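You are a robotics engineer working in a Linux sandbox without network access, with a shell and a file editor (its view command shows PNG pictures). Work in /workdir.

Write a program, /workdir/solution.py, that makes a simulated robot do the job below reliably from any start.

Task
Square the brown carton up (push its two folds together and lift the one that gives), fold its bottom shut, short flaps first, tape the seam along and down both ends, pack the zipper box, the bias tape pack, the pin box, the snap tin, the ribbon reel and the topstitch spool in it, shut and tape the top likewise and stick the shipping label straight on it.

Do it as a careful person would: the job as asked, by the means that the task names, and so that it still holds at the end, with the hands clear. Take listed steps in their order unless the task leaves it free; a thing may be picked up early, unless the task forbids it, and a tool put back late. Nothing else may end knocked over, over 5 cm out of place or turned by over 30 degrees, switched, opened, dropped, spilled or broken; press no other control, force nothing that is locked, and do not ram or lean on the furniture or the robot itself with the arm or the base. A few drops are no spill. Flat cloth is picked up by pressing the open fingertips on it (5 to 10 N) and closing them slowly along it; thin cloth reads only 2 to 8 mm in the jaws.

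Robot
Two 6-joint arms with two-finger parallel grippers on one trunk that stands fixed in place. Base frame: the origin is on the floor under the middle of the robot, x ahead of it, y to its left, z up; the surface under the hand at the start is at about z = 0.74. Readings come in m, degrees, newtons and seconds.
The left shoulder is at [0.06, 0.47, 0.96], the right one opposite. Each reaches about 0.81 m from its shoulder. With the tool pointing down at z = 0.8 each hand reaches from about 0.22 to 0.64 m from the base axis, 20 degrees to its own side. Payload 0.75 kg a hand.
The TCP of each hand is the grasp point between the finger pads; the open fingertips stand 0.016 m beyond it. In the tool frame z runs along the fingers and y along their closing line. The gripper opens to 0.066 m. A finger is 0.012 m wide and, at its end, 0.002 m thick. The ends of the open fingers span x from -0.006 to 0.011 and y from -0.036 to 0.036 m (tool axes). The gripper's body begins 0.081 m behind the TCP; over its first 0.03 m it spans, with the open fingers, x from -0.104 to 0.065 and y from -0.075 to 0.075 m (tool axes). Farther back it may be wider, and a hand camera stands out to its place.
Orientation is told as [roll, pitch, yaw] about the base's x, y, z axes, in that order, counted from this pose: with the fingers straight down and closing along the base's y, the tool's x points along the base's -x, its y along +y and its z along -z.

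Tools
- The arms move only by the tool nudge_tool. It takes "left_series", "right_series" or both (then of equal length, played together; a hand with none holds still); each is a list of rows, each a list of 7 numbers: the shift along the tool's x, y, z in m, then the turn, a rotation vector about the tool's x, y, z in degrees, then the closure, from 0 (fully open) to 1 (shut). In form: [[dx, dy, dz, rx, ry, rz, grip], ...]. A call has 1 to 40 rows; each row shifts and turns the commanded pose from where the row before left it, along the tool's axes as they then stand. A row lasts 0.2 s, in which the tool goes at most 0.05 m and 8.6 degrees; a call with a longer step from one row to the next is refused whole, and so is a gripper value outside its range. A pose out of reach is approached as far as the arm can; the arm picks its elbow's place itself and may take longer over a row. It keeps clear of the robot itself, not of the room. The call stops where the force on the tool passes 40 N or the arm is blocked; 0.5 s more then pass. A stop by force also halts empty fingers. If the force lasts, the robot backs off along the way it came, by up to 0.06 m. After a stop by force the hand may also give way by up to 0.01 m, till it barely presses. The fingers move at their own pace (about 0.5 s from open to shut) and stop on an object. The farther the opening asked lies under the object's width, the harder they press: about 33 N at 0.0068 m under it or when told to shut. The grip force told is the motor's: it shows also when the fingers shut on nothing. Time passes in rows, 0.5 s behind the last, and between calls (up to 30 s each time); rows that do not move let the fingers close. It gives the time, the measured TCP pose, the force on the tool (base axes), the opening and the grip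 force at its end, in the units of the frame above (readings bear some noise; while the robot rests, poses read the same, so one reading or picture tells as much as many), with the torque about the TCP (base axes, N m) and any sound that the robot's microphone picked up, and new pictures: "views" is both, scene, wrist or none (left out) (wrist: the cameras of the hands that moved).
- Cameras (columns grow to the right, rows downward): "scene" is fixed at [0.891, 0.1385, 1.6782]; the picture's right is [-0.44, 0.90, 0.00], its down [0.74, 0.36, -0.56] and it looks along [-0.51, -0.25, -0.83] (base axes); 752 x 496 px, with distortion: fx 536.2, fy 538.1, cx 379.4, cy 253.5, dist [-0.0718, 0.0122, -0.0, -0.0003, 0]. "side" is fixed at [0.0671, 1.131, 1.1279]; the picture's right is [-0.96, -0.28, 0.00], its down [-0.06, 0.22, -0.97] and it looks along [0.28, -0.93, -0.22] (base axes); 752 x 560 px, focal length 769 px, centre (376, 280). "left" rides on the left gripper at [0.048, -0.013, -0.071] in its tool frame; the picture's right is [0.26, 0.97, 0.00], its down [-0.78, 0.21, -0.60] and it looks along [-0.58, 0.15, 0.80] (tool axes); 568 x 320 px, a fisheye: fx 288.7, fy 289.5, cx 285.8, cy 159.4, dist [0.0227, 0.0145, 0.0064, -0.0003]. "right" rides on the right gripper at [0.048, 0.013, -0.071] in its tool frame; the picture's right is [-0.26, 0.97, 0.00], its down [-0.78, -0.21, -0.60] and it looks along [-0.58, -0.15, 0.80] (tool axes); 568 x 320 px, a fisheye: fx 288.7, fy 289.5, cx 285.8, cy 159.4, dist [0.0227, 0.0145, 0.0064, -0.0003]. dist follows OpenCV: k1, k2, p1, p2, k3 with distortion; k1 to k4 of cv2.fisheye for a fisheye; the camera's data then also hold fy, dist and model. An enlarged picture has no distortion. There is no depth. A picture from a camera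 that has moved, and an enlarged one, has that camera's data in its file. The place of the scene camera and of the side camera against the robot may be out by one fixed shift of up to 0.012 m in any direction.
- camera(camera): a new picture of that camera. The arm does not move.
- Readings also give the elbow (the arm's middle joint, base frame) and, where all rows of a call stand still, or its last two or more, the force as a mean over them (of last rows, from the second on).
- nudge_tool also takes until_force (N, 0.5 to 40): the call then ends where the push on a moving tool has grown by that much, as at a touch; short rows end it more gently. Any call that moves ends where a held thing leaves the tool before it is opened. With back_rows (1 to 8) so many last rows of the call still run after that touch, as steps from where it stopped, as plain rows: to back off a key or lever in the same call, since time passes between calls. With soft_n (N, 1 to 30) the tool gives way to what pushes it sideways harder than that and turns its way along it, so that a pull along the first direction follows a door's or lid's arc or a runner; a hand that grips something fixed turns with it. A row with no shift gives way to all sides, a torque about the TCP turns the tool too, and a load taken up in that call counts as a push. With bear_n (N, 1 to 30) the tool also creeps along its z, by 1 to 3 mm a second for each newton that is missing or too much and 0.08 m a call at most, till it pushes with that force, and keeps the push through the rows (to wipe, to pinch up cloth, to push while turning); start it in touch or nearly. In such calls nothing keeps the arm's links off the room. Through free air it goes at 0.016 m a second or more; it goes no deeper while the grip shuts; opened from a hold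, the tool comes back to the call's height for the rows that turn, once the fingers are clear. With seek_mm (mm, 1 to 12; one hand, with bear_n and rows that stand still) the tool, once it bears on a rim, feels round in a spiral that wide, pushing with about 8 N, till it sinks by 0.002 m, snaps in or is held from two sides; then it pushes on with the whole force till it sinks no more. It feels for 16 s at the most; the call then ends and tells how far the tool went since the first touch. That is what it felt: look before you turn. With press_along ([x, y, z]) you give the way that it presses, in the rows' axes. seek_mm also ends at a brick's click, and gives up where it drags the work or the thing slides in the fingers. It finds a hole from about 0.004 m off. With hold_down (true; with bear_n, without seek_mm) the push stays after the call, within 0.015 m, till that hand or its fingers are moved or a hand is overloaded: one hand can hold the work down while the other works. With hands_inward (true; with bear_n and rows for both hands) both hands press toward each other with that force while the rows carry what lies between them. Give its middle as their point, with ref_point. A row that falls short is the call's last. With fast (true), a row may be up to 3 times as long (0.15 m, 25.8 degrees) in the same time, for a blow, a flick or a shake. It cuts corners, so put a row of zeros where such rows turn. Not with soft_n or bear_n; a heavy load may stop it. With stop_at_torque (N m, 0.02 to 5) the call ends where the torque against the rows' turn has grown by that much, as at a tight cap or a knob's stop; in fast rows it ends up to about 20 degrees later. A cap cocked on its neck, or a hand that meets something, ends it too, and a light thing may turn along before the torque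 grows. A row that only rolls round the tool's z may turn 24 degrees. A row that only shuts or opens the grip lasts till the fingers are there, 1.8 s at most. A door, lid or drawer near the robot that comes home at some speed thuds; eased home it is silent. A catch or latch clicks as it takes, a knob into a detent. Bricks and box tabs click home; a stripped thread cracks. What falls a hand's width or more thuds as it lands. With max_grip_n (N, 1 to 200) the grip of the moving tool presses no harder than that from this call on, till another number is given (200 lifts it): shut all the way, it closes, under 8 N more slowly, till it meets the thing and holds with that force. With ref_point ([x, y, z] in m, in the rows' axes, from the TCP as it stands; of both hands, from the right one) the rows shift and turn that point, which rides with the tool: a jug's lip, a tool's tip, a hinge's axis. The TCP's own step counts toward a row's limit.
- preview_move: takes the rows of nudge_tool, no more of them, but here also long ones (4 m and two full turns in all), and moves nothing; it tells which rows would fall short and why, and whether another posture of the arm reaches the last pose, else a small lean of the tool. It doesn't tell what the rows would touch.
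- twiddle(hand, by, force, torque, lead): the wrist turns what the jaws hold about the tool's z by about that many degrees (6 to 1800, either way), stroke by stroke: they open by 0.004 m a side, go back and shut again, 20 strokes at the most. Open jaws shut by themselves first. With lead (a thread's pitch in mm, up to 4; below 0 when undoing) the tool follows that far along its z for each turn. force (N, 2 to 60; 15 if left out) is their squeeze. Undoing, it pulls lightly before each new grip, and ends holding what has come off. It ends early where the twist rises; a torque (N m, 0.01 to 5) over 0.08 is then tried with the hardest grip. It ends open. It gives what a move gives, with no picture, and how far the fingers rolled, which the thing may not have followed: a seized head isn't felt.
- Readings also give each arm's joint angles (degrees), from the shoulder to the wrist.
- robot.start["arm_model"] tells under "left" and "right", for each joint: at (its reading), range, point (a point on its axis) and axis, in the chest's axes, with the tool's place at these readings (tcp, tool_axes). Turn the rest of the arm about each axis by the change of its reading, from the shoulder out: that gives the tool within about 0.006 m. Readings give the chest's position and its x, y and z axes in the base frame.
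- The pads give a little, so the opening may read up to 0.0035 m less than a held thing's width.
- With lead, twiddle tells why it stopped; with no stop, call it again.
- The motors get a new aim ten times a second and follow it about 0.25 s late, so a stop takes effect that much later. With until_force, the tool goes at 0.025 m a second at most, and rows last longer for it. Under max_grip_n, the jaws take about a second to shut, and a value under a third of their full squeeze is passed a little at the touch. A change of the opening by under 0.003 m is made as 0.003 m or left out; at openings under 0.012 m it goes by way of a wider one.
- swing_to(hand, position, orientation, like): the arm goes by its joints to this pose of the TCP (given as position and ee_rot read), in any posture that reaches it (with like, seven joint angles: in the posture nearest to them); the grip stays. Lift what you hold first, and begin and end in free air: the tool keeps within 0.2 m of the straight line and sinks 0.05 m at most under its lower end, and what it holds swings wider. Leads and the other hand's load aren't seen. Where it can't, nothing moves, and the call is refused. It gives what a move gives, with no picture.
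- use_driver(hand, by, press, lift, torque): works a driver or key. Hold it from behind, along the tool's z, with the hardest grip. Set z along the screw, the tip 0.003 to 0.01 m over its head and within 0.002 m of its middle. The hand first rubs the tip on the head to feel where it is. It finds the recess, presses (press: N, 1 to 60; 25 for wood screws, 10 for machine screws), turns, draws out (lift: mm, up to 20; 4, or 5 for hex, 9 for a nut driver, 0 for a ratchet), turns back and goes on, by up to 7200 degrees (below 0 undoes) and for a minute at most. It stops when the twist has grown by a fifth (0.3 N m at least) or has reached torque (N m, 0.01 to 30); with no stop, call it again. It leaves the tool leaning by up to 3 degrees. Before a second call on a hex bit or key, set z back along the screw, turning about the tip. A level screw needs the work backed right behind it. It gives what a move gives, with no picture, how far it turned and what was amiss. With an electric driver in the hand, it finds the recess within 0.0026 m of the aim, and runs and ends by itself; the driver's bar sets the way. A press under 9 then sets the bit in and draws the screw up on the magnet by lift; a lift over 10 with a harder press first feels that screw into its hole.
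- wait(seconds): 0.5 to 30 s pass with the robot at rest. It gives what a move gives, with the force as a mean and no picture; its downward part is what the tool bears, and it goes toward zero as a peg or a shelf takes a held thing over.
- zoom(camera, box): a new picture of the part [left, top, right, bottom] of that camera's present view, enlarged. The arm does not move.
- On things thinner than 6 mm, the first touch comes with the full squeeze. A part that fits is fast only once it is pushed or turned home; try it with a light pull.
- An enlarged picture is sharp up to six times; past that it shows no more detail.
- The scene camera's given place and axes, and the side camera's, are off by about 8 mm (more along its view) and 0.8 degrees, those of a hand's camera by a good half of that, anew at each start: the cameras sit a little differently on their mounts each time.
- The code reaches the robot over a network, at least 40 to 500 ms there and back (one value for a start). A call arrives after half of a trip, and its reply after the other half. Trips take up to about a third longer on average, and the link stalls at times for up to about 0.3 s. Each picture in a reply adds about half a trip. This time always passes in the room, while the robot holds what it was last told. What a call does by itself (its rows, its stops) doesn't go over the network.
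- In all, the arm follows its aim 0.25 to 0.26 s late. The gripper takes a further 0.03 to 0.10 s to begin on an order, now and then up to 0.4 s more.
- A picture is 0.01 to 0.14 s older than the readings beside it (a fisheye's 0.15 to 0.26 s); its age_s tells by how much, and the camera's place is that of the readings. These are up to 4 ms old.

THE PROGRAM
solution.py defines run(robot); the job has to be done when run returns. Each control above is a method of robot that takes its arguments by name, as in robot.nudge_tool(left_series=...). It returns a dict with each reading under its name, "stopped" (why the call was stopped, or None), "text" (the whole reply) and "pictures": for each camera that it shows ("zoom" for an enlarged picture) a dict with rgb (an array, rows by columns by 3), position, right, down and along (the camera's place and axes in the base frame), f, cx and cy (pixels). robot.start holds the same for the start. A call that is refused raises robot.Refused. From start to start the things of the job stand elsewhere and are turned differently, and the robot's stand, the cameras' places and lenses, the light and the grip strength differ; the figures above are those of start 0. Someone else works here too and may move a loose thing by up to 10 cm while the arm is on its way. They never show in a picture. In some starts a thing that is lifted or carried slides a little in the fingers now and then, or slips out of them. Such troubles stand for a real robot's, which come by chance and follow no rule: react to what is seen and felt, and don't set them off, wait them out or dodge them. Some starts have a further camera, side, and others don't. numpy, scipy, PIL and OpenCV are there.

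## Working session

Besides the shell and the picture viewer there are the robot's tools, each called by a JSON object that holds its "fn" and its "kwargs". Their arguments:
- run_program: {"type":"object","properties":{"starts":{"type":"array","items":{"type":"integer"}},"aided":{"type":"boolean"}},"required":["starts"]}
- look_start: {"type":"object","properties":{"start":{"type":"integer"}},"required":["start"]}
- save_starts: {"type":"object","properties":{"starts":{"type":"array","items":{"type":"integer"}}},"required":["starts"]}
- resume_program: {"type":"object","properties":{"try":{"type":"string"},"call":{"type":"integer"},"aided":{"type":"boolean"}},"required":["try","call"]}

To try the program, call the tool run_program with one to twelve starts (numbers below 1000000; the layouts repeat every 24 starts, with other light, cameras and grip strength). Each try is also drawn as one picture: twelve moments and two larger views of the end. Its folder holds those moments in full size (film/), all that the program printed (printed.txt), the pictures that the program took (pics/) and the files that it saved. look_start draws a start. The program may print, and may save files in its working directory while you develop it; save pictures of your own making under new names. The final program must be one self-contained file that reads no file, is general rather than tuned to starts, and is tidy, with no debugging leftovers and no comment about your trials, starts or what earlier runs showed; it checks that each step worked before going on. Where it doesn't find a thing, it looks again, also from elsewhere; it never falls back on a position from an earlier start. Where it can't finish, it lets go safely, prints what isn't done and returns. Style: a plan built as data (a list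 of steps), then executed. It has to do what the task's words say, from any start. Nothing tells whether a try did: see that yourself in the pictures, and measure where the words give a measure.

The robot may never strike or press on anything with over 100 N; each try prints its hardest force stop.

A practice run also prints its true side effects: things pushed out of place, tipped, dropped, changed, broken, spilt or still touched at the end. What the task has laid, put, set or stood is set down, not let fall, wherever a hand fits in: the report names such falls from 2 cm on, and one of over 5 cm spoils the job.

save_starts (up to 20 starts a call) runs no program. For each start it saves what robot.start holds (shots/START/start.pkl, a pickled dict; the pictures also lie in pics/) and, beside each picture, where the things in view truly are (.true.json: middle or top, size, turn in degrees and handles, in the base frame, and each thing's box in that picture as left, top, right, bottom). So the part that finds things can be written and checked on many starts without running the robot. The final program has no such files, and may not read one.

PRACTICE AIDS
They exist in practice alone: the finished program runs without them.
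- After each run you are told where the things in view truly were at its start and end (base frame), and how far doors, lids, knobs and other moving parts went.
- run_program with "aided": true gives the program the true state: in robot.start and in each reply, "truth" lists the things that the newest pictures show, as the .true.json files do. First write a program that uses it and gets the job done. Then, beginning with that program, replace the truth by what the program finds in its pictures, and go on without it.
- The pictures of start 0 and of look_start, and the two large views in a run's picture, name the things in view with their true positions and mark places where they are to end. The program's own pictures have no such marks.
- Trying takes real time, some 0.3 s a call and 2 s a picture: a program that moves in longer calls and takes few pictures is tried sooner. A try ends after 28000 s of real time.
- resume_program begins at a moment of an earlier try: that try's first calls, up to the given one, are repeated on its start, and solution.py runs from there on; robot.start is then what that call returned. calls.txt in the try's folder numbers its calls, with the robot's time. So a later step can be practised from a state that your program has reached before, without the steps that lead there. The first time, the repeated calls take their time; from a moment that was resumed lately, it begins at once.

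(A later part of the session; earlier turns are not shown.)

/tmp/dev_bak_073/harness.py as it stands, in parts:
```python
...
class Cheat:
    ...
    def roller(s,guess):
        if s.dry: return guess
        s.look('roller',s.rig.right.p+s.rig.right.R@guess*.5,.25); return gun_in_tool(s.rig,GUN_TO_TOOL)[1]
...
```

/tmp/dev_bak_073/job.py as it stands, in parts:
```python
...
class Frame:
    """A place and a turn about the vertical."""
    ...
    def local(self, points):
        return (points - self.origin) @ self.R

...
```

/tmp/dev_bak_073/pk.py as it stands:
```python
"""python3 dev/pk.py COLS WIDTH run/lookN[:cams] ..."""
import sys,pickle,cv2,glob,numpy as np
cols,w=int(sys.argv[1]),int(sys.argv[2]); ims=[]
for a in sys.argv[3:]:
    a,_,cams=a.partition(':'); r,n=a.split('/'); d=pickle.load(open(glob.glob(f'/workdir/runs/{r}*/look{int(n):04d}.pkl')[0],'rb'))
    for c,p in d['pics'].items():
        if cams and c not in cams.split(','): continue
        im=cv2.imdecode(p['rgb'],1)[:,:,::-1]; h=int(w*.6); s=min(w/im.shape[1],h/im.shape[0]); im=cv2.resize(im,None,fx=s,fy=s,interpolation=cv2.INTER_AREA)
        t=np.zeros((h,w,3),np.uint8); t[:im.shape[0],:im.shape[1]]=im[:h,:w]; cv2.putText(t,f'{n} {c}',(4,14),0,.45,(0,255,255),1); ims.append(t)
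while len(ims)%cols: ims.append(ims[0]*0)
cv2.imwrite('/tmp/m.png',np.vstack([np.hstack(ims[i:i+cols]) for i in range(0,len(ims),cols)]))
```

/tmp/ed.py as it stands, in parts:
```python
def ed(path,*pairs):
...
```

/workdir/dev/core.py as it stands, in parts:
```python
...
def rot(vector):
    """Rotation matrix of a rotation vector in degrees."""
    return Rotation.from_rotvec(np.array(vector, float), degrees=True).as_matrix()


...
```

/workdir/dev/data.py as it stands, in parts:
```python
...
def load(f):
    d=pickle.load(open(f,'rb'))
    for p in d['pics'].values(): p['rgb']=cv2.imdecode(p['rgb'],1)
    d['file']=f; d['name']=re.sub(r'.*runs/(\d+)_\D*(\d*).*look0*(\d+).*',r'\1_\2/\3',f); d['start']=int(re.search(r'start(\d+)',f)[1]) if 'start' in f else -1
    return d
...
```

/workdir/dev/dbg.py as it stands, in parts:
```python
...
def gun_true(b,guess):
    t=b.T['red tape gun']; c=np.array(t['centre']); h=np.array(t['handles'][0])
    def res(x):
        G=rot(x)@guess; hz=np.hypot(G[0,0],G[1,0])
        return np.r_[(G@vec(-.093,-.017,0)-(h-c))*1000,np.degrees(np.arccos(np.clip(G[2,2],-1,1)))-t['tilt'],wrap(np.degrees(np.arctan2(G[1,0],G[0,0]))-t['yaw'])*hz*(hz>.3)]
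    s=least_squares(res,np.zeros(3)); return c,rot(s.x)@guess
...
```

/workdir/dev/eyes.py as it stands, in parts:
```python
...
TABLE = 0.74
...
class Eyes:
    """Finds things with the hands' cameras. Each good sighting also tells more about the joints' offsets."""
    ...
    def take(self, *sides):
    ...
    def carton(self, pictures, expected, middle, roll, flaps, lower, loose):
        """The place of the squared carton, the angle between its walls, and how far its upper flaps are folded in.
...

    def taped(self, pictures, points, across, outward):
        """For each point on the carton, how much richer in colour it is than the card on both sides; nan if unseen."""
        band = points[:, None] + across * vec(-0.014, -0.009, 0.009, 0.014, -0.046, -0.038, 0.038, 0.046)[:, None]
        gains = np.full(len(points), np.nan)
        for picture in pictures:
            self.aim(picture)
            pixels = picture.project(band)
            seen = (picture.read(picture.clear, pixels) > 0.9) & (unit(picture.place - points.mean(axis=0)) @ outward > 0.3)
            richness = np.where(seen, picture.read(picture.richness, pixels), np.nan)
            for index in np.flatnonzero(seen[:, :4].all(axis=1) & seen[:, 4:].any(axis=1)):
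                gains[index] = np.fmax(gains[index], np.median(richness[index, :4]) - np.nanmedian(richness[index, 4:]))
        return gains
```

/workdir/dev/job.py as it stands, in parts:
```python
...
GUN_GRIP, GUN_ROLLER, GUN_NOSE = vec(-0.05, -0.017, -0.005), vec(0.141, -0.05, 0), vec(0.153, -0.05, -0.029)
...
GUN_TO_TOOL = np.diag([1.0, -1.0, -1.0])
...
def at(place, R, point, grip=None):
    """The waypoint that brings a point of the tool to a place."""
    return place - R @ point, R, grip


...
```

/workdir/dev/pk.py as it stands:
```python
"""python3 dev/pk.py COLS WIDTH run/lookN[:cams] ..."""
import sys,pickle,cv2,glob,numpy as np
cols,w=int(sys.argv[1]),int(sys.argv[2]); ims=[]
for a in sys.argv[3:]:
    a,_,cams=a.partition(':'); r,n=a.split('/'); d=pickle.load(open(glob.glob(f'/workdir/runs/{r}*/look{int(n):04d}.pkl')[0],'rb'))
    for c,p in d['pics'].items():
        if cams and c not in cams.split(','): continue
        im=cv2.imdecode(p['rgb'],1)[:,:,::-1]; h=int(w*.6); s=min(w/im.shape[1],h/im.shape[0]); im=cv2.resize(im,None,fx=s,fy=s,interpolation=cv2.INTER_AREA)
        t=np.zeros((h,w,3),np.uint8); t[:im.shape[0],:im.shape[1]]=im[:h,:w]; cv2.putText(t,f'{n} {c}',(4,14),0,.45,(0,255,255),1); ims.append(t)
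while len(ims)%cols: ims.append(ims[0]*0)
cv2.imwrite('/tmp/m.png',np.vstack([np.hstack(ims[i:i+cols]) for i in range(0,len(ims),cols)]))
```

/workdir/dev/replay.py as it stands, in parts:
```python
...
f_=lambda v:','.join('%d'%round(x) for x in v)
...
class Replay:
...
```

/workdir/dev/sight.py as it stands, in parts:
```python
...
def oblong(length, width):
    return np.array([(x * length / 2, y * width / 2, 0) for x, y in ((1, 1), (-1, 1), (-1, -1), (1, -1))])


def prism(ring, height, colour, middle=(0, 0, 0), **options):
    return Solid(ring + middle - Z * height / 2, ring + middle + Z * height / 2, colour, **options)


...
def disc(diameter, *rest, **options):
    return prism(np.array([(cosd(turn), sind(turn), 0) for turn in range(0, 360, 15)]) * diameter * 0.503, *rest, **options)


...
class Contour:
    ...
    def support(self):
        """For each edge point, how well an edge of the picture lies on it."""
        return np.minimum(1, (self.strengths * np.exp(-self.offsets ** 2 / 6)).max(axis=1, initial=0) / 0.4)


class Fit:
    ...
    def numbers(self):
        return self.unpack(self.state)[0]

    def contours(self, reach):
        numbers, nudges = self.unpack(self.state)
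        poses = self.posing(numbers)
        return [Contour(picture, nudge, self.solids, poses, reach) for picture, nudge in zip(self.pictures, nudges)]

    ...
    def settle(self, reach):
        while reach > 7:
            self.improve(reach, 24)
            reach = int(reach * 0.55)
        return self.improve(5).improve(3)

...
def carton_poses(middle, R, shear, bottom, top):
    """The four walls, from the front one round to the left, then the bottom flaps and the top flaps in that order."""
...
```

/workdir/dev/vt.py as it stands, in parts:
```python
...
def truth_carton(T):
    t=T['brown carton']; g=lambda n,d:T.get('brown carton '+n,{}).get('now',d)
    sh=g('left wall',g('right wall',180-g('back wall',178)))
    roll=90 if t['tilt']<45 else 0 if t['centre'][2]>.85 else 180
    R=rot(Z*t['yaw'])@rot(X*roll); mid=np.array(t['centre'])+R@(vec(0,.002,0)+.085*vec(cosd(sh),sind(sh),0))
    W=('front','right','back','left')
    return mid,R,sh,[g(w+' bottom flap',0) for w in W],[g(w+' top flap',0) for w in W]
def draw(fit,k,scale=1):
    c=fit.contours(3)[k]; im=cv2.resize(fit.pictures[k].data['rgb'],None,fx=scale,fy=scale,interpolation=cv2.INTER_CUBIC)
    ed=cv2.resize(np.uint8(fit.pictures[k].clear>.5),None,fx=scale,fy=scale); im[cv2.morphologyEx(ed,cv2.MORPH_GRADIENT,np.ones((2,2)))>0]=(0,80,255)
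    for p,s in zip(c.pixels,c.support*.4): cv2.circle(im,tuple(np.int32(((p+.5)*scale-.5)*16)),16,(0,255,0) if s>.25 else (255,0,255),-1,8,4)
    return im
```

View /tmp/m.png

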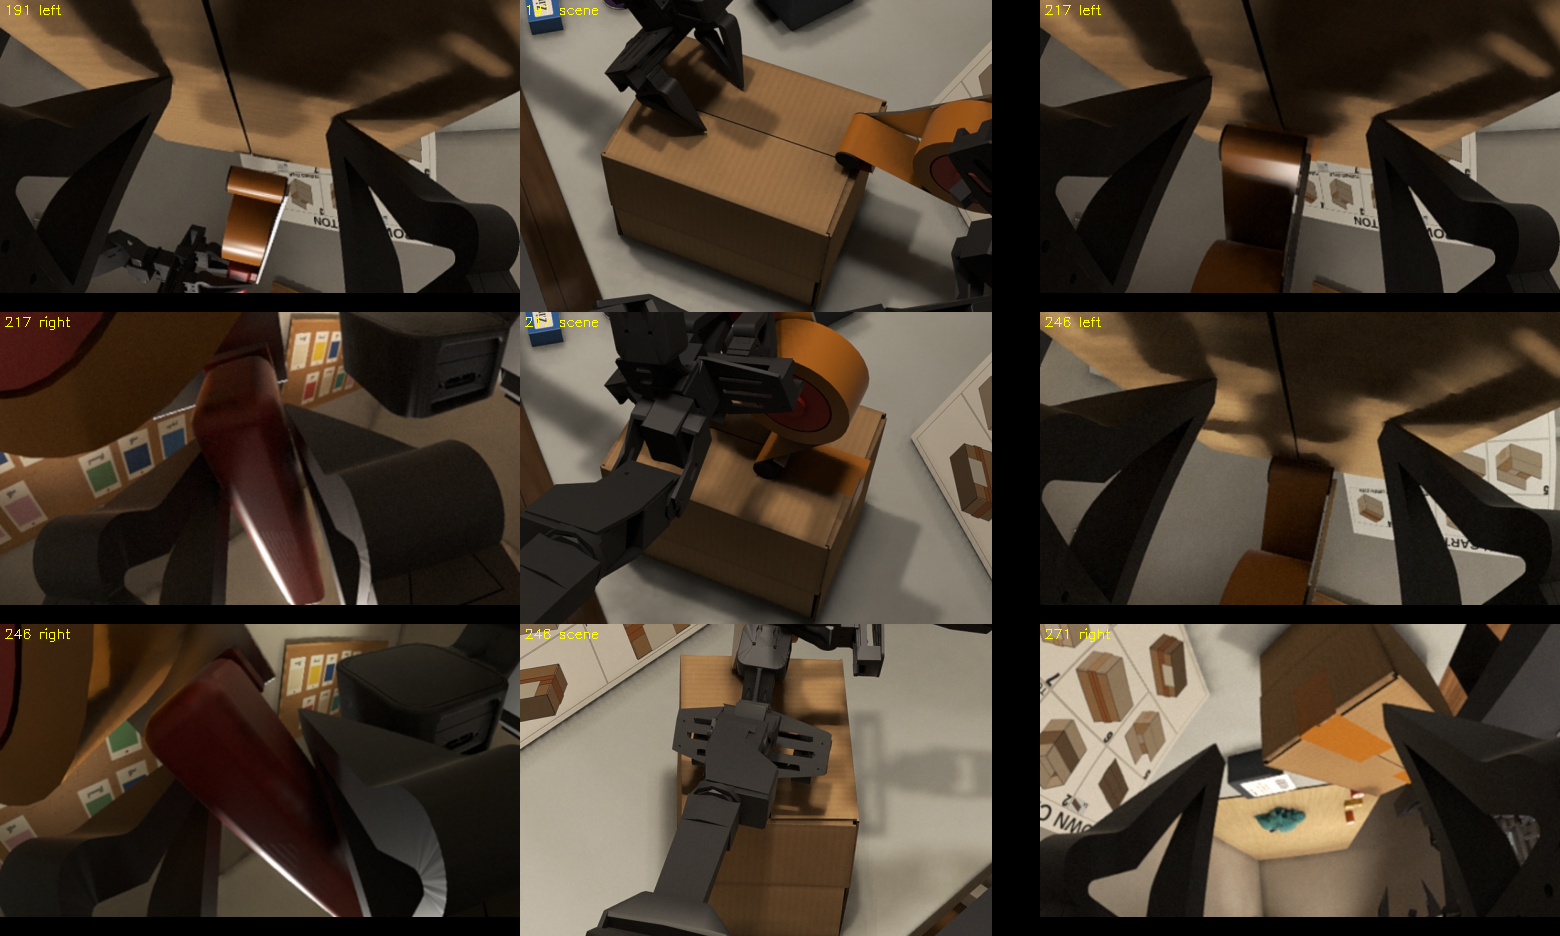

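```bash
cd /workdir; cat dev/sight.py
```

```text
from core import *
import cv2

# ---------------------------------------------------------------- pictures

# Hue, its tolerance, and the saturations between which a pixel comes to count as of that colour.
COLOURS = {'brown': (30, 16, 0.14, 0.34), 'orange': (26, 14, 0.55, 0.75), 'red': (0, 14, 0.3, 0.55),
           'yellow': (49, 11, 0.5, 0.7), 'green': (128, 28, 0.2, 0.4), 'blue': (213, 16, 0.25, 0.45),
           'purple': (277, 28, 0.2, 0.4), 'wood': (36, 20, 0.05, 0.15)}


class Picture:
    """A picture with its camera's place and axes, white-balanced on the grey table."""

    def __init__(self, data):
        self.data = data
        self.place, self.axes = np.array(data['position']), np.c_[data['right'], data['down'], data['along']]
        self.focus, self.centre = vec(data['f'], data.get('fy', data['f'])), vec(data['cx'], data['cy'])
        rgb = cv2.GaussianBlur(data['rgb'].astype(np.float32), (0, 0), 0.7)
        self.clear = np.pad(np.ones(np.array(rgb.shape[:2]) - 4, np.float32), 2)
        sample = rgb[::3, ::3].reshape(-1, 3)
        grey = sample[(sample.min(axis=1) > 60) & (sample.min(axis=1) > 0.8 * sample.max(axis=1))]
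        if len(grey) > 300:
            rgb *= 150 / np.median(grey) / np.median(grey / grey.mean(axis=1, keepdims=True), axis=0)
        self.tones = np.log(rgb + 25)
        self.hue, saturation, self.value = cv2.split(cv2.cvtColor(rgb, cv2.COLOR_RGB2HSV))
        self.saturation = saturation * self.value / (self.value + 6)
        self.richness, self.shares = np.log((rgb[..., 0] + 6) / (rgb[..., 2] + 6)), {}

    def share(self, colour):
        """For each pixel, how surely it has this colour."""
        if colour not in self.shares:
            if colour in COLOURS:
                hue, tolerance, low, high = COLOURS[colour]
                share = (np.clip(2.5 - 2 * np.abs(wrap(self.hue - hue)) / tolerance, 0, 1)
                         * np.clip((self.saturation - low) / (high - low), 0, 1) * np.clip(self.value / 10 - 1.2, 0, 1))
            elif colour == 'dark':
                share = np.clip((110 - self.value) / 35, 0, 1)
            elif colour == 'bright':
                share = self.share('white') * np.clip(self.value / 150 - 0.5, 0, 1)
            else:
                share = np.clip(3 - self.saturation / 0.1, 0, 1) * np.clip(self.value / 30 - 2, 0, 1)
            self.shares[colour] = share.astype(np.float32)
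        return self.shares[colour]

    def patches(self, colour):
        """The outlines of the patches of a colour."""
        mask = cv2.morphologyEx(np.uint8(self.share(colour) * self.clear > 0.5), cv2.MORPH_CLOSE, np.ones((3, 3)))
        outlines = cv2.findContours(mask, cv2.RETR_EXTERNAL, cv2.CHAIN_APPROX_NONE)[0]
        return [outline[:, 0] for outline in outlines if len(outline) > 14]

    def hide(self, points):
        """Leaves out the part of the picture that these points span."""
        points = points[(points - self.place) @ self.axes[:, 2] > -0.02]
        if len(points):
            outline = cv2.convexHull(np.int32(self.project(points).clip(-999, 1999)))
            cv2.fillConvexPoly(self.clear, outline, 0)
            cv2.polylines(self.clear, [outline], True, 0, 7)

    def shows(self, point):
        pixel = self.project(point)
        return (pixel > -10).all() and (pixel < np.array(self.clear.shape[::-1]) + 10).all()

    def project(self, points, nudge=None):
        """Pixels of points; a nudge turns (degrees) and shifts the camera."""
        place, axes = self.pose(nudge)
        q = (points - place) @ axes
        aside = np.hypot(q[..., 0], q[..., 1]) + 1e-9
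        return self.centre + self.focus * q[..., :2] * (self.spread(np.arctan2(aside, q[..., 2])) / aside)[..., None]

    def pose(self, nudge=None):
        return (self.place, self.axes) if nudge is None else (self.place + nudge[3:], rot(nudge[:3]) @ self.axes)

    def spread(self, angle):
        """How far from the picture's middle, in focal lengths, the lens puts a ray at this angle to its axis."""
        k = self.data.get('dist', (0, 0))
        if self.data.get('model') == 'fisheye':
            return angle * np.polyval([*k[::-1], 1], angle ** 2)
        radius = np.tan(np.minimum(angle, 1.0))
        return radius * np.polyval([k[1], k[0], 1], radius ** 2)

    def on_level(self, pixels, height):
        """Where the rays of pixels meet a level plane."""
        q = (np.asarray(pixels, float) - self.centre) / self.focus
        radius, angles = np.linalg.norm(q, axis=-1, keepdims=True) + 1e-9, np.linspace(0, 1.3, 200)
        angle = np.interp(radius, self.spread(angles), angles)
        rays = np.concatenate([q / radius * np.sin(angle), np.cos(angle)], axis=-1) @ self.axes.T
        return self.place + rays * (height - self.place[2]) / np.minimum(rays[..., 2:], -1e-3)

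    @staticmethod
    def read(image, pixels):
        grid = np.float32(pixels).reshape(len(pixels), -1, 2)
        return cv2.remap(image, grid, None, cv2.INTER_LINEAR).reshape(*pixels.shape[:-1], *image.shape[2:])


# ---------------------------------------------------------------- fitting shapes to pictures

class Solid:
    """A convex body of one colour between two rings of corners. `rims` tells how much its inner edges count."""

    def __init__(self, lower, upper, colour, rims=0.0, weight=1.0):
        self.colour, self.rims, self.weight, self.round = colour, rims, weight, len(lower) > 4
        self.corners = np.vstack([lower, upper])
        each = np.arange(len(lower))
        ahead, count = np.roll(each, -1), len(lower)
        sides = np.cross(lower[ahead] - lower, upper - lower)
        self.normals = np.vstack([sides / np.linalg.norm(sides, axis=1, keepdims=True), Z, -Z])
        self.offsets = (self.corners @ self.normals.T).max(axis=0)
        self.starts, self.ends = np.vstack([upper, lower, lower]), np.vstack([upper[ahead], lower[ahead], upper])
        self.faces = np.c_[np.tile(each, 3), np.r_[[count] * count, [count + 1] * count, np.roll(each, 1)]]
        self.sharp = np.arange(3 * count) < (2 * count if self.round else 12)

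    def edges(self, eye, spacing):
        """Points on the edges seen from an eye, their directions, and whether they are on the outline."""
        facing = (self.normals @ eye > self.offsets)[self.faces].sum(axis=1)
        chosen = np.flatnonzero((facing == 1) | (facing == 2) & self.sharp & (self.rims > 0))
        ways = self.ends - self.starts
        counts = np.int32(np.round(np.linalg.norm(ways[chosen], axis=1) / spacing) + self.round * 0.5).clip(self.round)
        index = np.repeat(chosen, counts)
        shares = np.concatenate([(np.arange(count) + 0.5) / count for count in counts] + [[]])
        return self.starts[index] + ways[index] * shares[:, None], ways[index], facing[index] == 1

    def crossing(self, eye, points):
        """Where the rays from an eye enter the solid, as shares of the way to points; infinite if they miss."""
        slope = (points - eye) @ self.normals.T
        share = (self.offsets - self.normals @ eye) / np.where(np.abs(slope) < 1e-12, 1e-12, slope)
        enter, leave = np.where(slope < 0, share, 0).max(axis=1), np.where(slope >= 0, share, np.inf).min(axis=1)
        return np.where(enter < leave, enter, np.inf)


def oblong(length, width):
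    return np.array([(x * length / 2, y * width / 2, 0) for x, y in ((1, 1), (-1, 1), (-1, -1), (1, -1))])


def prism(ring, height, colour, middle=(0, 0, 0), **options):
    return Solid(ring + middle - Z * height / 2, ring + middle + Z * height / 2, colour, **options)


def box(length, width, *rest, **options):
    return prism(oblong(length, width), *rest, **options)


def disc(diameter, *rest, **options):
    return prism(np.array([(cosd(turn), sind(turn), 0) for turn in range(0, 360, 15)]) * diameter * 0.503, *rest, **options)


def placed(poses, owner, points):
    return np.einsum('nij,nj->ni', np.array([R for _, R in poses])[owner], points) + np.array([p for p, _ in poses])[owner]


def first_hits(solids, poses, eye, points):
    """For rays from the eye through points: which solid each meets first, and at what share of the way."""
    shares = np.array([solid.crossing((eye - p) @ R, (points - p) @ R) for solid, (p, R) in zip(solids, poses)])
    return shares.argmin(axis=0), shares.min(axis=0)


class Contour:
    """The edges of posed solids that a picture shows, and the picture's edges across them within a reach."""

    def __init__(self, picture, nudge, solids, poses, reach):
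        eye = picture.pose(nudge)[0]
        pixel = np.linalg.norm(np.mean([p for p, _ in poses], axis=0) - eye) / picture.focus[0]
        parts = [solid.edges((eye - p) @ R, 7 * pixel) for solid, (p, R) in zip(solids, poses)]
        owner = np.concatenate([np.full(len(part[0]), index) for index, part in enumerate(parts)])
        local, ways, outline = map(np.concatenate, zip(*parts))
        points = placed(poses, owner, local)
        ways = placed(poses, owner, local + ways) - points
        out = np.cross(ways, points - eye)
        middles = placed(poses, owner, np.array([solid.corners.mean(axis=0) for solid in solids])[owner])
        out *= np.sign(np.einsum('ni,ni->n', out, points - middles))[:, None]
        out *= pixel / (np.linalg.norm(out, axis=1, keepdims=True) + 1e-12)
        pixels = picture.project(points, nudge)
        along = picture.project(points + 0.01 * ways, nudge) - pixels
        along /= np.linalg.norm(along, axis=1, keepdims=True) + 1e-12
        across = along[:, ::-1] * (1, -1)
        across *= np.sign(np.einsum('ni,ni->n', across, picture.project(points + out, nudge) - pixels))[:, None]
        distance = np.linalg.norm(points - eye, axis=1)
        seen = (1 - first_hits(solids, poses, eye, points + 0.3 * out * outline[:, None])[1]) * distance < 0.0015
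        behind, share = first_hits(solids, poses, eye, points + 2.5 * out)
        colours = np.array([solid.colour for solid in solids])
        alike = np.isfinite(share) & (colours[behind] == colours[owner])
        seam = alike & outline & (np.abs(share - 1) * distance < 0.009)
        weight = np.array([solid.weight for solid in solids])[owner] * np.where(seam, 0.4, 1)
        weight = weight * np.where(outline, 1, np.array([solid.rims for solid in solids])[owner])
        keep = seen & (weight > 0) & (picture.read(picture.clear, pixels) > 0.9)
        self.picture, self.owner, self.local, self.weight = picture, owner[keep], local[keep], weight[keep]
        self.pixels, self.across, self.free = pixels[keep], across[keep], ~alike[keep]
        self.offsets, self.strengths = np.zeros((2, keep.sum(), 5))
        if keep.any():
            self.search(along[keep], colours[self.owner], reach)

    def search(self, along, colours, reach):
        picture, steps = self.picture, np.arange(-reach - 4, reach + 5)
        grid = (self.pixels[:, None, None] + steps[:, None, None] * self.across[:, None, None]
                + vec(-2.5, 0, 2.5)[:, None] * along[:, None, None])
        tones = picture.read(picture.tones, grid)
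        rises = tones[:, 2:] - tones[:, :-2]
        rises = rises + 2 * (rises - rises.mean(axis=-1, keepdims=True))
        mean = np.linalg.norm(rises.mean(axis=2), axis=-1)
        contrast = mean * np.clip(1.3 - np.linalg.norm(rises.std(axis=2), axis=-1) / (mean + 1e-6), 0, 1)[...]
        share = np.zeros(grid.shape[:2])
        for colour in set(colours):
            share[colours == colour] = picture.read(picture.share(colour), grid[colours == colour]).mean(axis=2)
        inner, outer = share[:, 1:-7], share[:, 7:-1]
        gate = np.where(self.free[:, None], 0.25 * inner + 0.75 * np.clip(inner - outer, 0, 1), np.minimum(inner, outer) * 0.6)
        clear = picture.read(picture.clear, grid[:, :, 1])
        before, here, after = mean[:, 2:-4], mean[:, 3:-3], mean[:, 4:-2]
        strength = ((here >= before) & (here > after)) * (0.08 + gate) * clear[:, 4:-4]
        strength *= 1 - np.exp(-(contrast[:, 3:-3] / 0.12) ** 2)
        offsets = steps[4:-4] + 0.5 * (after - before) / np.maximum(2 * here - before - after, 1e-6)
        best = np.argsort(-strength, axis=1)[:, :5]
        self.offsets, self.strengths = np.take_along_axis(offsets, best, 1), np.take_along_axis(strength, best, 1)

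    def shifts(self, nudge, poses):
        """How far the edges move across themselves with other poses."""
        return ((self.picture.project(placed(poses, self.owner, self.local), nudge) - self.pixels) * self.across).sum(axis=1)

    @property
    def support(self):
        """For each edge point, how well an edge of the picture lies on it."""
        return np.minimum(1, (self.strengths * np.exp(-self.offsets ** 2 / 6)).max(axis=1, initial=0) / 0.4)


class Fit:
    """Finds the numbers of a model, and a nudge for each camera, that lay the model's edges on the pictures'.

    `posing` gives the solids' poses for the numbers; `spread` tells how far these may be from their guess.
    `sway` gives each camera's nudge for further unknowns, which have a spread of one."""

    def __init__(self, pictures, solids, posing, guess, spread, sway):
        self.pictures, self.solids, self.posing = pictures, solids, posing
        self.guess, self.spread, self.sway = np.array(guess, float), np.array(spread, float), np.array(sway)
        self.state, self.count = np.zeros(len(guess) + self.sway.shape[2]), len(guess)

    def unpack(self, state):
        return self.guess + self.spread * state[:self.count], self.sway @ state[self.count:]

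    @property
    def numbers(self):
        return self.unpack(self.state)[0]

    def contours(self, reach):
        numbers, nudges = self.unpack(self.state)
        poses = self.posing(numbers)
        return [Contour(picture, nudge, self.solids, poses, reach) for picture, nudge in zip(self.pictures, nudges)]

    def slopes(self, contours):
        """How the edges move with each unknown."""
        numbers, nudges = self.unpack(self.state)
        steady, moved = self.posing(numbers), [self.posing(numbers + step) for step in np.diag(self.spread) * 1e-4]
        blocks = []
        for contour, nudge, sway in zip(contours, nudges, self.sway):
            by_camera = np.array([contour.shifts(nudge + step, steady) for step in np.eye(6) * 1e-4]).T
            blocks.append(np.column_stack([contour.shifts(nudge, poses) for poses in moved] + [by_camera @ sway]))
        return np.vstack(blocks) / 1e-4

    def improve(self, reach, starts=1):
        contours = self.contours(reach)
        J = self.slopes(contours)
        offsets, strengths, weights = (np.concatenate([getattr(contour, name) for contour in contours])
                                       for name in ('offsets', 'strengths', 'weight'))
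        steps = np.random.default_rng(0).normal(size=(starts, len(self.state)))
        steps *= (np.linspace(0, 0.6 * reach, starts) / (np.linalg.norm(steps @ J.T, axis=1) / np.sqrt(len(J) + 1) + 1e-9))[:, None]
        for blur in np.geomspace(max(1.2, reach / 3), 1.2, 10):
            likely = strengths * np.exp(-0.5 * ((offsets - (steps @ J.T)[..., None]) / blur) ** 2)
            total = likely.sum(axis=2) + 1e-9
            pull = J.T * (0.3 * weights * total / (total + 0.15) / blur ** 2)[:, None]
            aims = (likely * offsets).sum(axis=2) / total
            steps = np.linalg.solve(pull @ J + np.eye(len(self.state)), pull @ aims[..., None] - self.state[:, None])[..., 0]
        scores = 0.3 * np.log1p(total / 0.15) @ weights - 0.5 * ((self.state + steps) ** 2).sum(axis=1)
        self.state, self.information = self.state + steps[scores.argmax()], pull[scores.argmax()] @ J
        return self

    def settle(self, reach):
        while reach > 7:
            self.improve(reach, 24)
            reach = int(reach * 0.55)
        return self.improve(5).improve(3)

    def evidence(self):
        """For each edge point: its weight, how well the picture bears it out, and whether it is against another colour."""
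        contours = self.contours(3)
        return [np.concatenate([getattr(contour, name) for contour in contours]) for name in ('weight', 'support', 'free')]

    def quality(self):
        """The share of the edges that the pictures bear out, and how many edge points there are."""
        weights, support, _ = self.evidence()
        return support @ weights / (weights.sum() + 1e-6), weights.sum()

    def score(self, bars=(0.35, 0.35)):
        weights, support, free = self.evidence()
        return weights @ (support - np.where(free, *bars))

    def sweep(self, index, values):
        """Sets one number to the best of these values; in doubt, to one near its guess."""
        def score(value):
            self.guess[index], self.state[index] = value, 0
            return self.score((0.75, 0.5)) - min(5, abs(value - expected) / 6)

        expected = self.guess[index]
        score(max(values, key=score))


# ---------------------------------------------------------------- shapes of the job's things

def packet(length, width, height, colour):
    return [box(length, width, height, colour, Z * height / 2),
            box(0.865 * length, 0.605 * width, 0.0004, 'white', Z * height, weight=0.5)]


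def bobbin(diameter, height, colour, core, hole):
    return [disc(core, height - 0.004, colour, Z * height / 2), disc(hole, height + 0.0004, 'dark', Z * height / 2),
            disc(diameter, 0.002, 'white', Z * 0.001, weight=0.4), disc(diameter, 0.002, 'white', Z * (height - 0.001))]


def finger(side):
    rings = [np.array([(right, thick, z), (left, thick, z), (left, 0, z), (right, 0, z)]) * (1, side, 1)
             for left, right, thick, z in ((-0.0086, 0.0156, 0.0125, -0.019), (-0.0026, 0.0076, 0.001, 0.016))]
    return Solid(*[ring[::side] + Y * side * 0.0334 for ring in rings], 'dark')


SHAPES = {'zipper box': packet(0.095, 0.044, 0.028, 'blue'), 'bias tape pack': packet(0.08, 0.05, 0.022, 'green'),
          'pin box': packet(0.072, 0.046, 0.024, 'yellow'),
          'snap tin': [disc(0.0525, 0.03, 'red', Z * 0.015), disc(0.043, 0.0004, 'white', Z * 0.03)],
          'ribbon reel': bobbin(0.0533, 0.028, 'purple', 0.049, 0.0125),
          'topstitch spool': bobbin(0.04, 0.056, 'orange', 0.036, 0.007),
          'tape gun': [box(0.12, 0.022, 0.03, 'red', (-0.093, -0.017, 0), weight=0.5),
                       disc(0.106, 0.048, 'orange', (0.0365, 0.0095, 0)), disc(0.074, 0.05, 'red', (0.0365, 0.0095, 0)),
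                       disc(0.0246, 0.052, 'dark', (0.141, -0.05, 0), weight=0.5)],
          'label': [box(0.114, 0.092, 0.0004, 'white'), box(0.116, 0.117, 0.072, 'dark', (0.026, 0, -0.039), weight=0.3)]}

CARTON_SOLIDS = [box(*size, 'brown') for sizes in (((0.24, 0.004, 0.101), (0.17, 0.004, 0.093)),
                                                    ((0.2355, 0.004, 0.085), (0.164, 0.004, 0.085)),
                                                    ((0.2355, 0.004, 0.085), (0.164, 0.004, 0.085))) for size in sizes * 2]


def carton_poses(middle, R, shear, bottom, top):
    """The four walls, from the front one round to the left, then the bottom flaps and the top flaps in that order."""
    slant = vec(cosd(shear), sind(shear), 0)
    walls = []
    for along, centre in ((X, -0.085 * slant), (slant, 0.12 * X), (-X, 0.085 * slant), (-slant, -0.12 * X)):
        inward = vec(-along[1], along[0], 0)
        walls.append((centre - 0.002 * inward, np.c_[along, inward, Z]))
    flaps = []
    for end, angles in ((1, bottom), (-1, top)):
        for (centre, W), angle, height in zip(walls, angles, (0.0505, 0.0465) * 2):
            c, s = cosd(angle), end * sind(angle)
            F = W @ np.array([[1, 0, 0], [0, c, s], [0, -s, c]])
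            flaps.append((centre + end * (Z * height + F[:, 2] * 0.0425), F))
    return [(middle + R @ p, R @ F) for p, F in walls + flaps]
```

```bash
cd /workdir; cat dev/replay.py dev/vt.py dev/ed.py dev/dry.py
```

```text
"""offline rig for saved looks"""
from eyes import *
from vt import *
np.set_printoptions(precision=2,suppress=True,linewidth=170)
f_=lambda v:','.join('%d'%round(x) for x in v)
OFF=pickle.load(open('/workdir/dev/st/offsets.pkl','rb'))
class Replay:
    def __init__(s,k):
        s.reply=pickle.load(open(f'/workdir/shots/{k%24}/start.pkl','rb')) if isinstance(k,int) else k; s.arms={h:Arm(h) for h in SIDES}; s.k=k
        for a in s.arms.values(): a.read(s.reply)
        s.left,s.right=s.arms.values()
    def at(s,d):
        s.d=d
        for h,a in s.arms.items():
            r=d['arms'][h]; a.told=r.get('told') or (r['p'],r['R'],r['q']); a.p,a.R,a.q=a.corrected(*a.told); a.width=r['width']
    def call(s,name,camera): return dict(pictures=s.d['pics'])
def tf(T,n):
    t=T[{'tape gun':'red tape gun','label':'shipping label'}.get(n,n)]; return Frame((*t['centre'][:2],TABLE+RAISED.get(n,0)),t['yaw']+90*(n=='label'))
def diff(a,b,per=360): return 'none' if a is None else f_([*((a.origin-b.origin)[:2]*1000),wrap(a.yaw-b.yaw,per) if per else 0])
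def tcperr(rig):
    out=[]
    for h,a in rig.arms.items():
        if (rig.k,h) not in OFF: continue
        for R in (attitude(0,0),attitude(45*a.sign,45)):
            q=a.joints(vec(.43,-.1*a.sign,.8),R); out.append('%.1f'%(np.linalg.norm(a.chain(q+a.offsets)[0]-a.chain(q+OFF[rig.k,h][:6])[0])*1000))
    return ' '.join(out)
"""vision test helpers"""
from sight import *
from data import *
from job import SIZES
COL=dict(zip(SIZES,('blue','green','yellow','red','purple','orange')))
def truth_carton(T):
    t=T['brown carton']; g=lambda n,d:T.get('brown carton '+n,{}).get('now',d)
    sh=g('left wall',g('right wall',180-g('back wall',178)))
    roll=90 if t['tilt']<45 else 0 if t['centre'][2]>.85 else 180
    R=rot(Z*t['yaw'])@rot(X*roll); mid=np.array(t['centre'])+R@(vec(0,.002,0)+.085*vec(cosd(sh),sind(sh),0))
    W=('front','right','back','left')
    return mid,R,sh,[g(w+' bottom flap',0) for w in W],[g(w+' top flap',0) for w in W]
def draw(fit,k,scale=1):
    c=fit.contours(3)[k]; im=cv2.resize(fit.pictures[k].data['rgb'],None,fx=scale,fy=scale,interpolation=cv2.INTER_CUBIC)
    ed=cv2.resize(np.uint8(fit.pictures[k].clear>.5),None,fx=scale,fy=scale); im[cv2.morphologyEx(ed,cv2.MORPH_GRADIENT,np.ones((2,2)))>0]=(0,80,255)
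    for p,s in zip(c.pixels,c.support*.4): cv2.circle(im,tuple(np.int32(((p+.5)*scale-.5)*16)),16,(0,255,0) if s>.25 else (255,0,255),-1,8,4)
    return im
def ed(path,*pairs):
    s=open(path).read()
    for a,b in zip(pairs[::2],pairs[1::2]):
        if isinstance(a,tuple):
            i=s.index(a[0]); k=s.index(a[1],i); s=s[:i]+b+s[k:]
        else:
            assert a in s,a
            s=s.replace(a,b)
    open(path,'w').write(s)
"""dry run: python3 dev/dry.py START  (ideal arms, no contacts but a crude table)"""
import sys,json,pickle,importlib.util,os
sys.path.insert(0,'/workdir/dev')
from core import *
import lib,dbg,geom
from scipy.spatial import cKDTree
class Fake:
    class Refused(Exception): pass
    def __init__(s,k):
        s.start=pickle.load(open(f'/workdir/shots/{k}/start.pkl','rb')); T={}
        for c in ('left','right','side','scene'):
            f=f'/workdir/shots/{k}/pics/000_{c}.true.json'
            if os.path.exists(f): T.update({t['name']:t for t in json.load(open(f))['things']})
        s.start['truth']=list(T.values()); s.A={h:Arm(h) for h in SIDES}; s.t=0; s.minq5=99
        for a in s.A.values(): a.read(s.start); a.rebase()
    def adopt(s,b):
        import copy; s.A=copy.deepcopy(b.arms)
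    def reply(s):
        r=dict(s.start,text='',stopped=None,t=s.t)
        for h,a in s.A.items():
            r[h+'_position']=a.p; r[h+'_ee_rot']=lib.R2rpy(a.R); r[h+'_joint angles']=np.insert(a.q,2,0); r[h+'_width']=max(.02*(a.grip>.9),.066*(1-a.grip))
        return r
    def nudge_tool(s,**k):
        n=max(len(k.get(h+'_series',[])) for h in SIDES); worst={}; s.n=getattr(s,'n',0)+1
        for i in range(n):
            for h,a in s.A.items():
                if h+'_series' not in k: continue
                row=k[h+'_series'][i]
                assert np.linalg.norm(row[:3])<=.05 and np.linalg.norm(row[3:6])<=8.6
                a.aim=(a.aim[0]+a.aim[1]@row[:3],a.aim[1]@rot(row[3:6])); a.grip=row[6]
                qc=a.joints(*a.aim,a.q)
                if qc is None: continue
                lo=qc+a.lag(a.q,np.ones(6)); hi=qc+a.lag(a.q,-np.ones(6)); q=np.clip(a.q,lo,hi)
                if np.abs(q-a.q).max()>32: print('   DRY: fast joints',h,np.round(a.q),np.round(q))
                a.q=q; a.p,a.R=a.chain(q)[:2]
            C={h:geom.cloud(a,a.q,.066*(1-a.grip)) for h,a in s.A.items()}
            for h in SIDES:
                if h+'_series' not in k: continue
                for part,P in C[h].items():
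                    for name,box in {**geom.BASE,**geom.OBST}.items():
                        d=geom.sdf(P,*box).min()-geom.RAD.get(part,0); key=f'{h[0]}.{part}/{name}'
                        if d<(-1 if name[:3] in('box','tab') and part in('tip','finger','pay') else 0 if part in('tip','finger') else .005): worst[key]=min(worst.get(key,(9,)),(d,i))
            d=cKDTree(np.vstack(list(C['left'].values()))).query(np.vstack(list(C['right'].values())))[0].min()
            if d<.02: worst['hands']=min(worst.get('hands',(9,)),(d,i))
        if worst:
            import traceback; ln=[f.lineno for f in traceback.extract_stack() if f.filename.endswith(('solution.py','job.py'))]
            print('   near',ln[-2:],' '.join(f'{k}={d*1000:.0f}@{i}/{n}' for k,(d,i) in worst.items()))
        s.t+=.2*n+.7
        return s.reply()
    def wait(s,seconds): s.t+=seconds; return s.reply()
    def camera(s,camera): return dict(pictures=s.start['pictures'],truth=s.start['truth'])
    def zoom(s,camera,box): return dict(pictures={'zoom':s.start['pictures'][camera]},truth=s.start['truth'])
if __name__=='__main__':
    f=Fake(int(sys.argv[1])); dbg.Dbg.save=lambda s,n:None; dbg.Dbg.say=lambda s:None
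    oc=Arm.solve; seen=set()
    def command(a,*x):
        r=oc(a,*x)
        if a.short>.001:
            import traceback; ln=tuple(f.lineno for f in traceback.extract_stack() if f.filename.endswith('job.py'))
            if (ln,a.short//.008) not in seen: seen.add((ln,a.short//.008)); print('   short',ln,a.side,'%.0f'%(a.short*1000))
        return r
    Arm.solve=command
    ob=dbg.begin
    def begin(robot,name=None,**k):
        if name: st=robot.start; robot.start={}; b=ob(robot,name,**k); robot.start=st; robot.adopt(b); return b
        return ob(robot,name,**k)
    dbg.begin=begin
    if len(sys.argv)<3: dbg.Dbg.rep=lambda *a,**k:None
    os.chdir('/tmp'); sp=importlib.util.spec_from_file_location('sol','/workdir/solution.py'); m=importlib.util.module_from_spec(sp); sp.loader.exec_module(m); m.run(f); print('dry ok, t=%.0f'%f.t)
```

```bash
cd /workdir/dev; export OMP_NUM_THREADS=1 OPENBLAS_NUM_THREADS=1; python3 - <<'E'
from ed import ed
ed('sight.py', "CARTON_SOLIDS = [", """TAPE_SOLIDS = [disc(0.025, 0.048, 'orange'), disc(0.106, 0.048, 'orange', (-0.1045, 0.0595, 0)),
               prism(oblong(0.113, 0.001) @ rot(Z * 9.9), 0.048, 'orange', (-0.058, -0.002, 0))]

CARTON_SOLIDS = [""")
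ed('eyes.py', "    def taped(", '''    def roller(self, pictures, carton, rim, point, G):
        """Where the gun's roller is against the shut carton, given a guess of that and of the gun's axes; or None."""
        def posing(numbers):
            place = Frame((*numbers[:2], TABLE), numbers[2])
            gun = place(*numbers[3:6]), place.R @ rot((*numbers[6:], 0)) @ G
            return carton_poses(place(0, 0, rim - 0.0495), place.R, 89, [90] * 4, [90 * (rim < 0.15)] * 4) + [gun] * 3

        fit = self.fit(pictures, CARTON_SOLIDS + TAPE_SOLIDS, posing, (*carton.origin[:2], carton.yaw, *point, 0, 0),
                       (0.008, 0.008, 2, 0.02, 0.012, 0.004, 2, 8)).settle(30)
        self.last = fit
        contour = fit.contours(3)[0]
        self.sure = contour.support[contour.owner >= len(CARTON_SOLIDS)].mean()
        return fit.numbers[3:6] if self.sure > 0.3 else None

    def taped(''')
E
cat > t_roller.py <<'E'
import sys,glob,time
from replay import *
from job import *
import dbg
ims=[]
for f in sorted(sum([glob.glob(f'/workdir/runs/{a}*/look*.pkl') for a in sys.argv[1:]],[])):
    d=pickle.load(open(f,'rb'))
    if not (d['info'].get('what') in('hover','half') or d['tag']=='roller'): continue
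    for p in d['pics'].values(): p['rgb']=cv2.imdecode(p['rgb'],1)
    k=int(f.split('start')[1].split('/')[0]); rig=Replay(k); e=Eyes(rig); e.errors=d['errors']; e.mounts=d['mounts']; e.doubt*=.15
    for er,a in zip(e.errors,rig.arms.values()): a.offsets=er[:6]
    rig.at(d); P=e.take('left'); C=Frame(*d['info']['carton']); rim=d['info']['rim']; r=rig.right
    ro=GUN_TO_TOOL.T@(GUN_ROLLER-GUN_GRIP); pt=C.local(r.p+r.R@ro); G=C.R.T@r.R@GUN_TO_TOOL.T
    if d['info'].get('what')!='hover': pt[2]=rim+.016; pt[1]=0
    t=time.time(); n=e.roller(P,C,rim,pt,G); t=time.time()-t
    rig.T=d['Tall']; c,Gt=dbg.gun_true(rig,r.R@GUN_TO_TOOL); tc=truth_carton(rig.T); TC=Frame((*tc[0][:2],TABLE),rig.T['brown carton']['yaw']+(180*0))
    print(f[14:],d['info'].get('what'),'guess',f_(pt*1000),'seen',f_(e.last.numbers[3:6]*1000),f_(e.last.numbers[6:]),'true',f_(TC.local(c+Gt@GUN_ROLLER)*1000),'s%.2f t%.1f'%(e.sure,t))
    ims.append(draw(e.last,0)[:,:,::-1])
while len(ims)%3: ims.append(ims[0]*0)
cv2.imwrite('/tmp/m.png',np.vstack([np.hstack(ims[i:i+3]) for i in range(0,min(12,len(ims)),3)]))
E
python3 t_roller.py 074
```

```text
074_start13/look0212.pkl hover guess 111,1,222 seen 107,-2,221 -1,13 true 117,-3,220 s0.45 t0.2
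074_start13/look0246.pkl half guess 22,0,201 seen 61,2,204 2,-3 true 96,3,202 s0.59 t0.1
074_start20/look0191.pkl hover guess 113,1,220 seen 106,11,215 3,7 true 110,11,215 s0.66 t0.2
074_start20/look0217.pkl half guess 31,0,201 seen 34,-10,199 -2,1 true 36,-11,200 s0.54 t0.2
074_start9/look0250.pkl hover guess 111,1,219 seen 104,3,221 0,6 true 113,3,220 s0.48 t0.2
074_start9/look0278.pkl half guess 25,0,201 seen 22,-10,201 -3,8 true 23,-13,201 s0.60 t0.2
```

View /tmp/m.png

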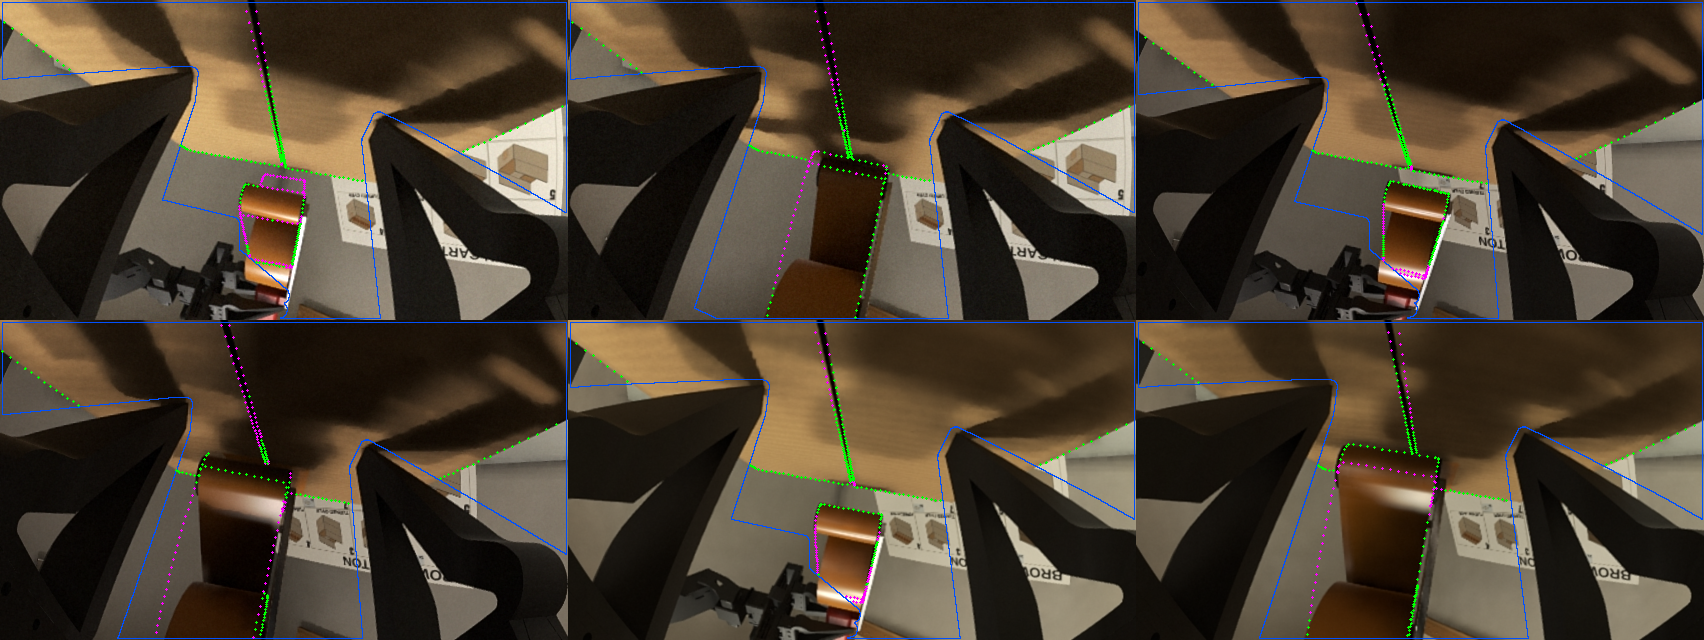

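```bash
cd /workdir/dev; export OMP_NUM_THREADS=1 OPENBLAS_NUM_THREADS=1; python3 - <<'E'
from ed import ed
ed('sight.py', "prism(oblong(0.113, 0.001) @ rot(Z * 9.9), 0.048, 'orange', (-0.058, -0.002, 0))", "prism(oblong(0.101, 0.001) @ rot(Z * 62.6), 0.048, 'orange', (-0.034, 0.039, 0))")
E
python3 t_roller.py 074; cd ..; python3 dev/pk.py 3 520 074_start13/581 074_start13/550 074_start13/298:left 074_start13/300 074_start9/322:left 074_start9/324
```

```text
074_start13/look0212.pkl hover guess 111,1,222 seen 107,-2,221 -1,5 true 117,-3,220 s0.63 t0.2
074_start13/look0246.pkl half guess 22,0,201 seen 57,2,205 1,-8 true 96,3,202 s0.58 t0.2
074_start20/look0191.pkl hover guess 113,1,220 seen 102,11,215 3,0 true 110,11,215 s0.66 t0.2
074_start20/look0217.pkl half guess 31,0,201 seen 36,-10,204 -3,3 true 36,-11,200 s0.54 t0.2
074_start9/look0250.pkl hover guess 111,1,219 seen 104,4,221 0,2 true 113,3,220 s0.57 t0.2
074_start9/look0278.pkl half guess 25,0,201 seen 41,-12,200 -2,-1 true 23,-13,201 s0.65 t0.2
```

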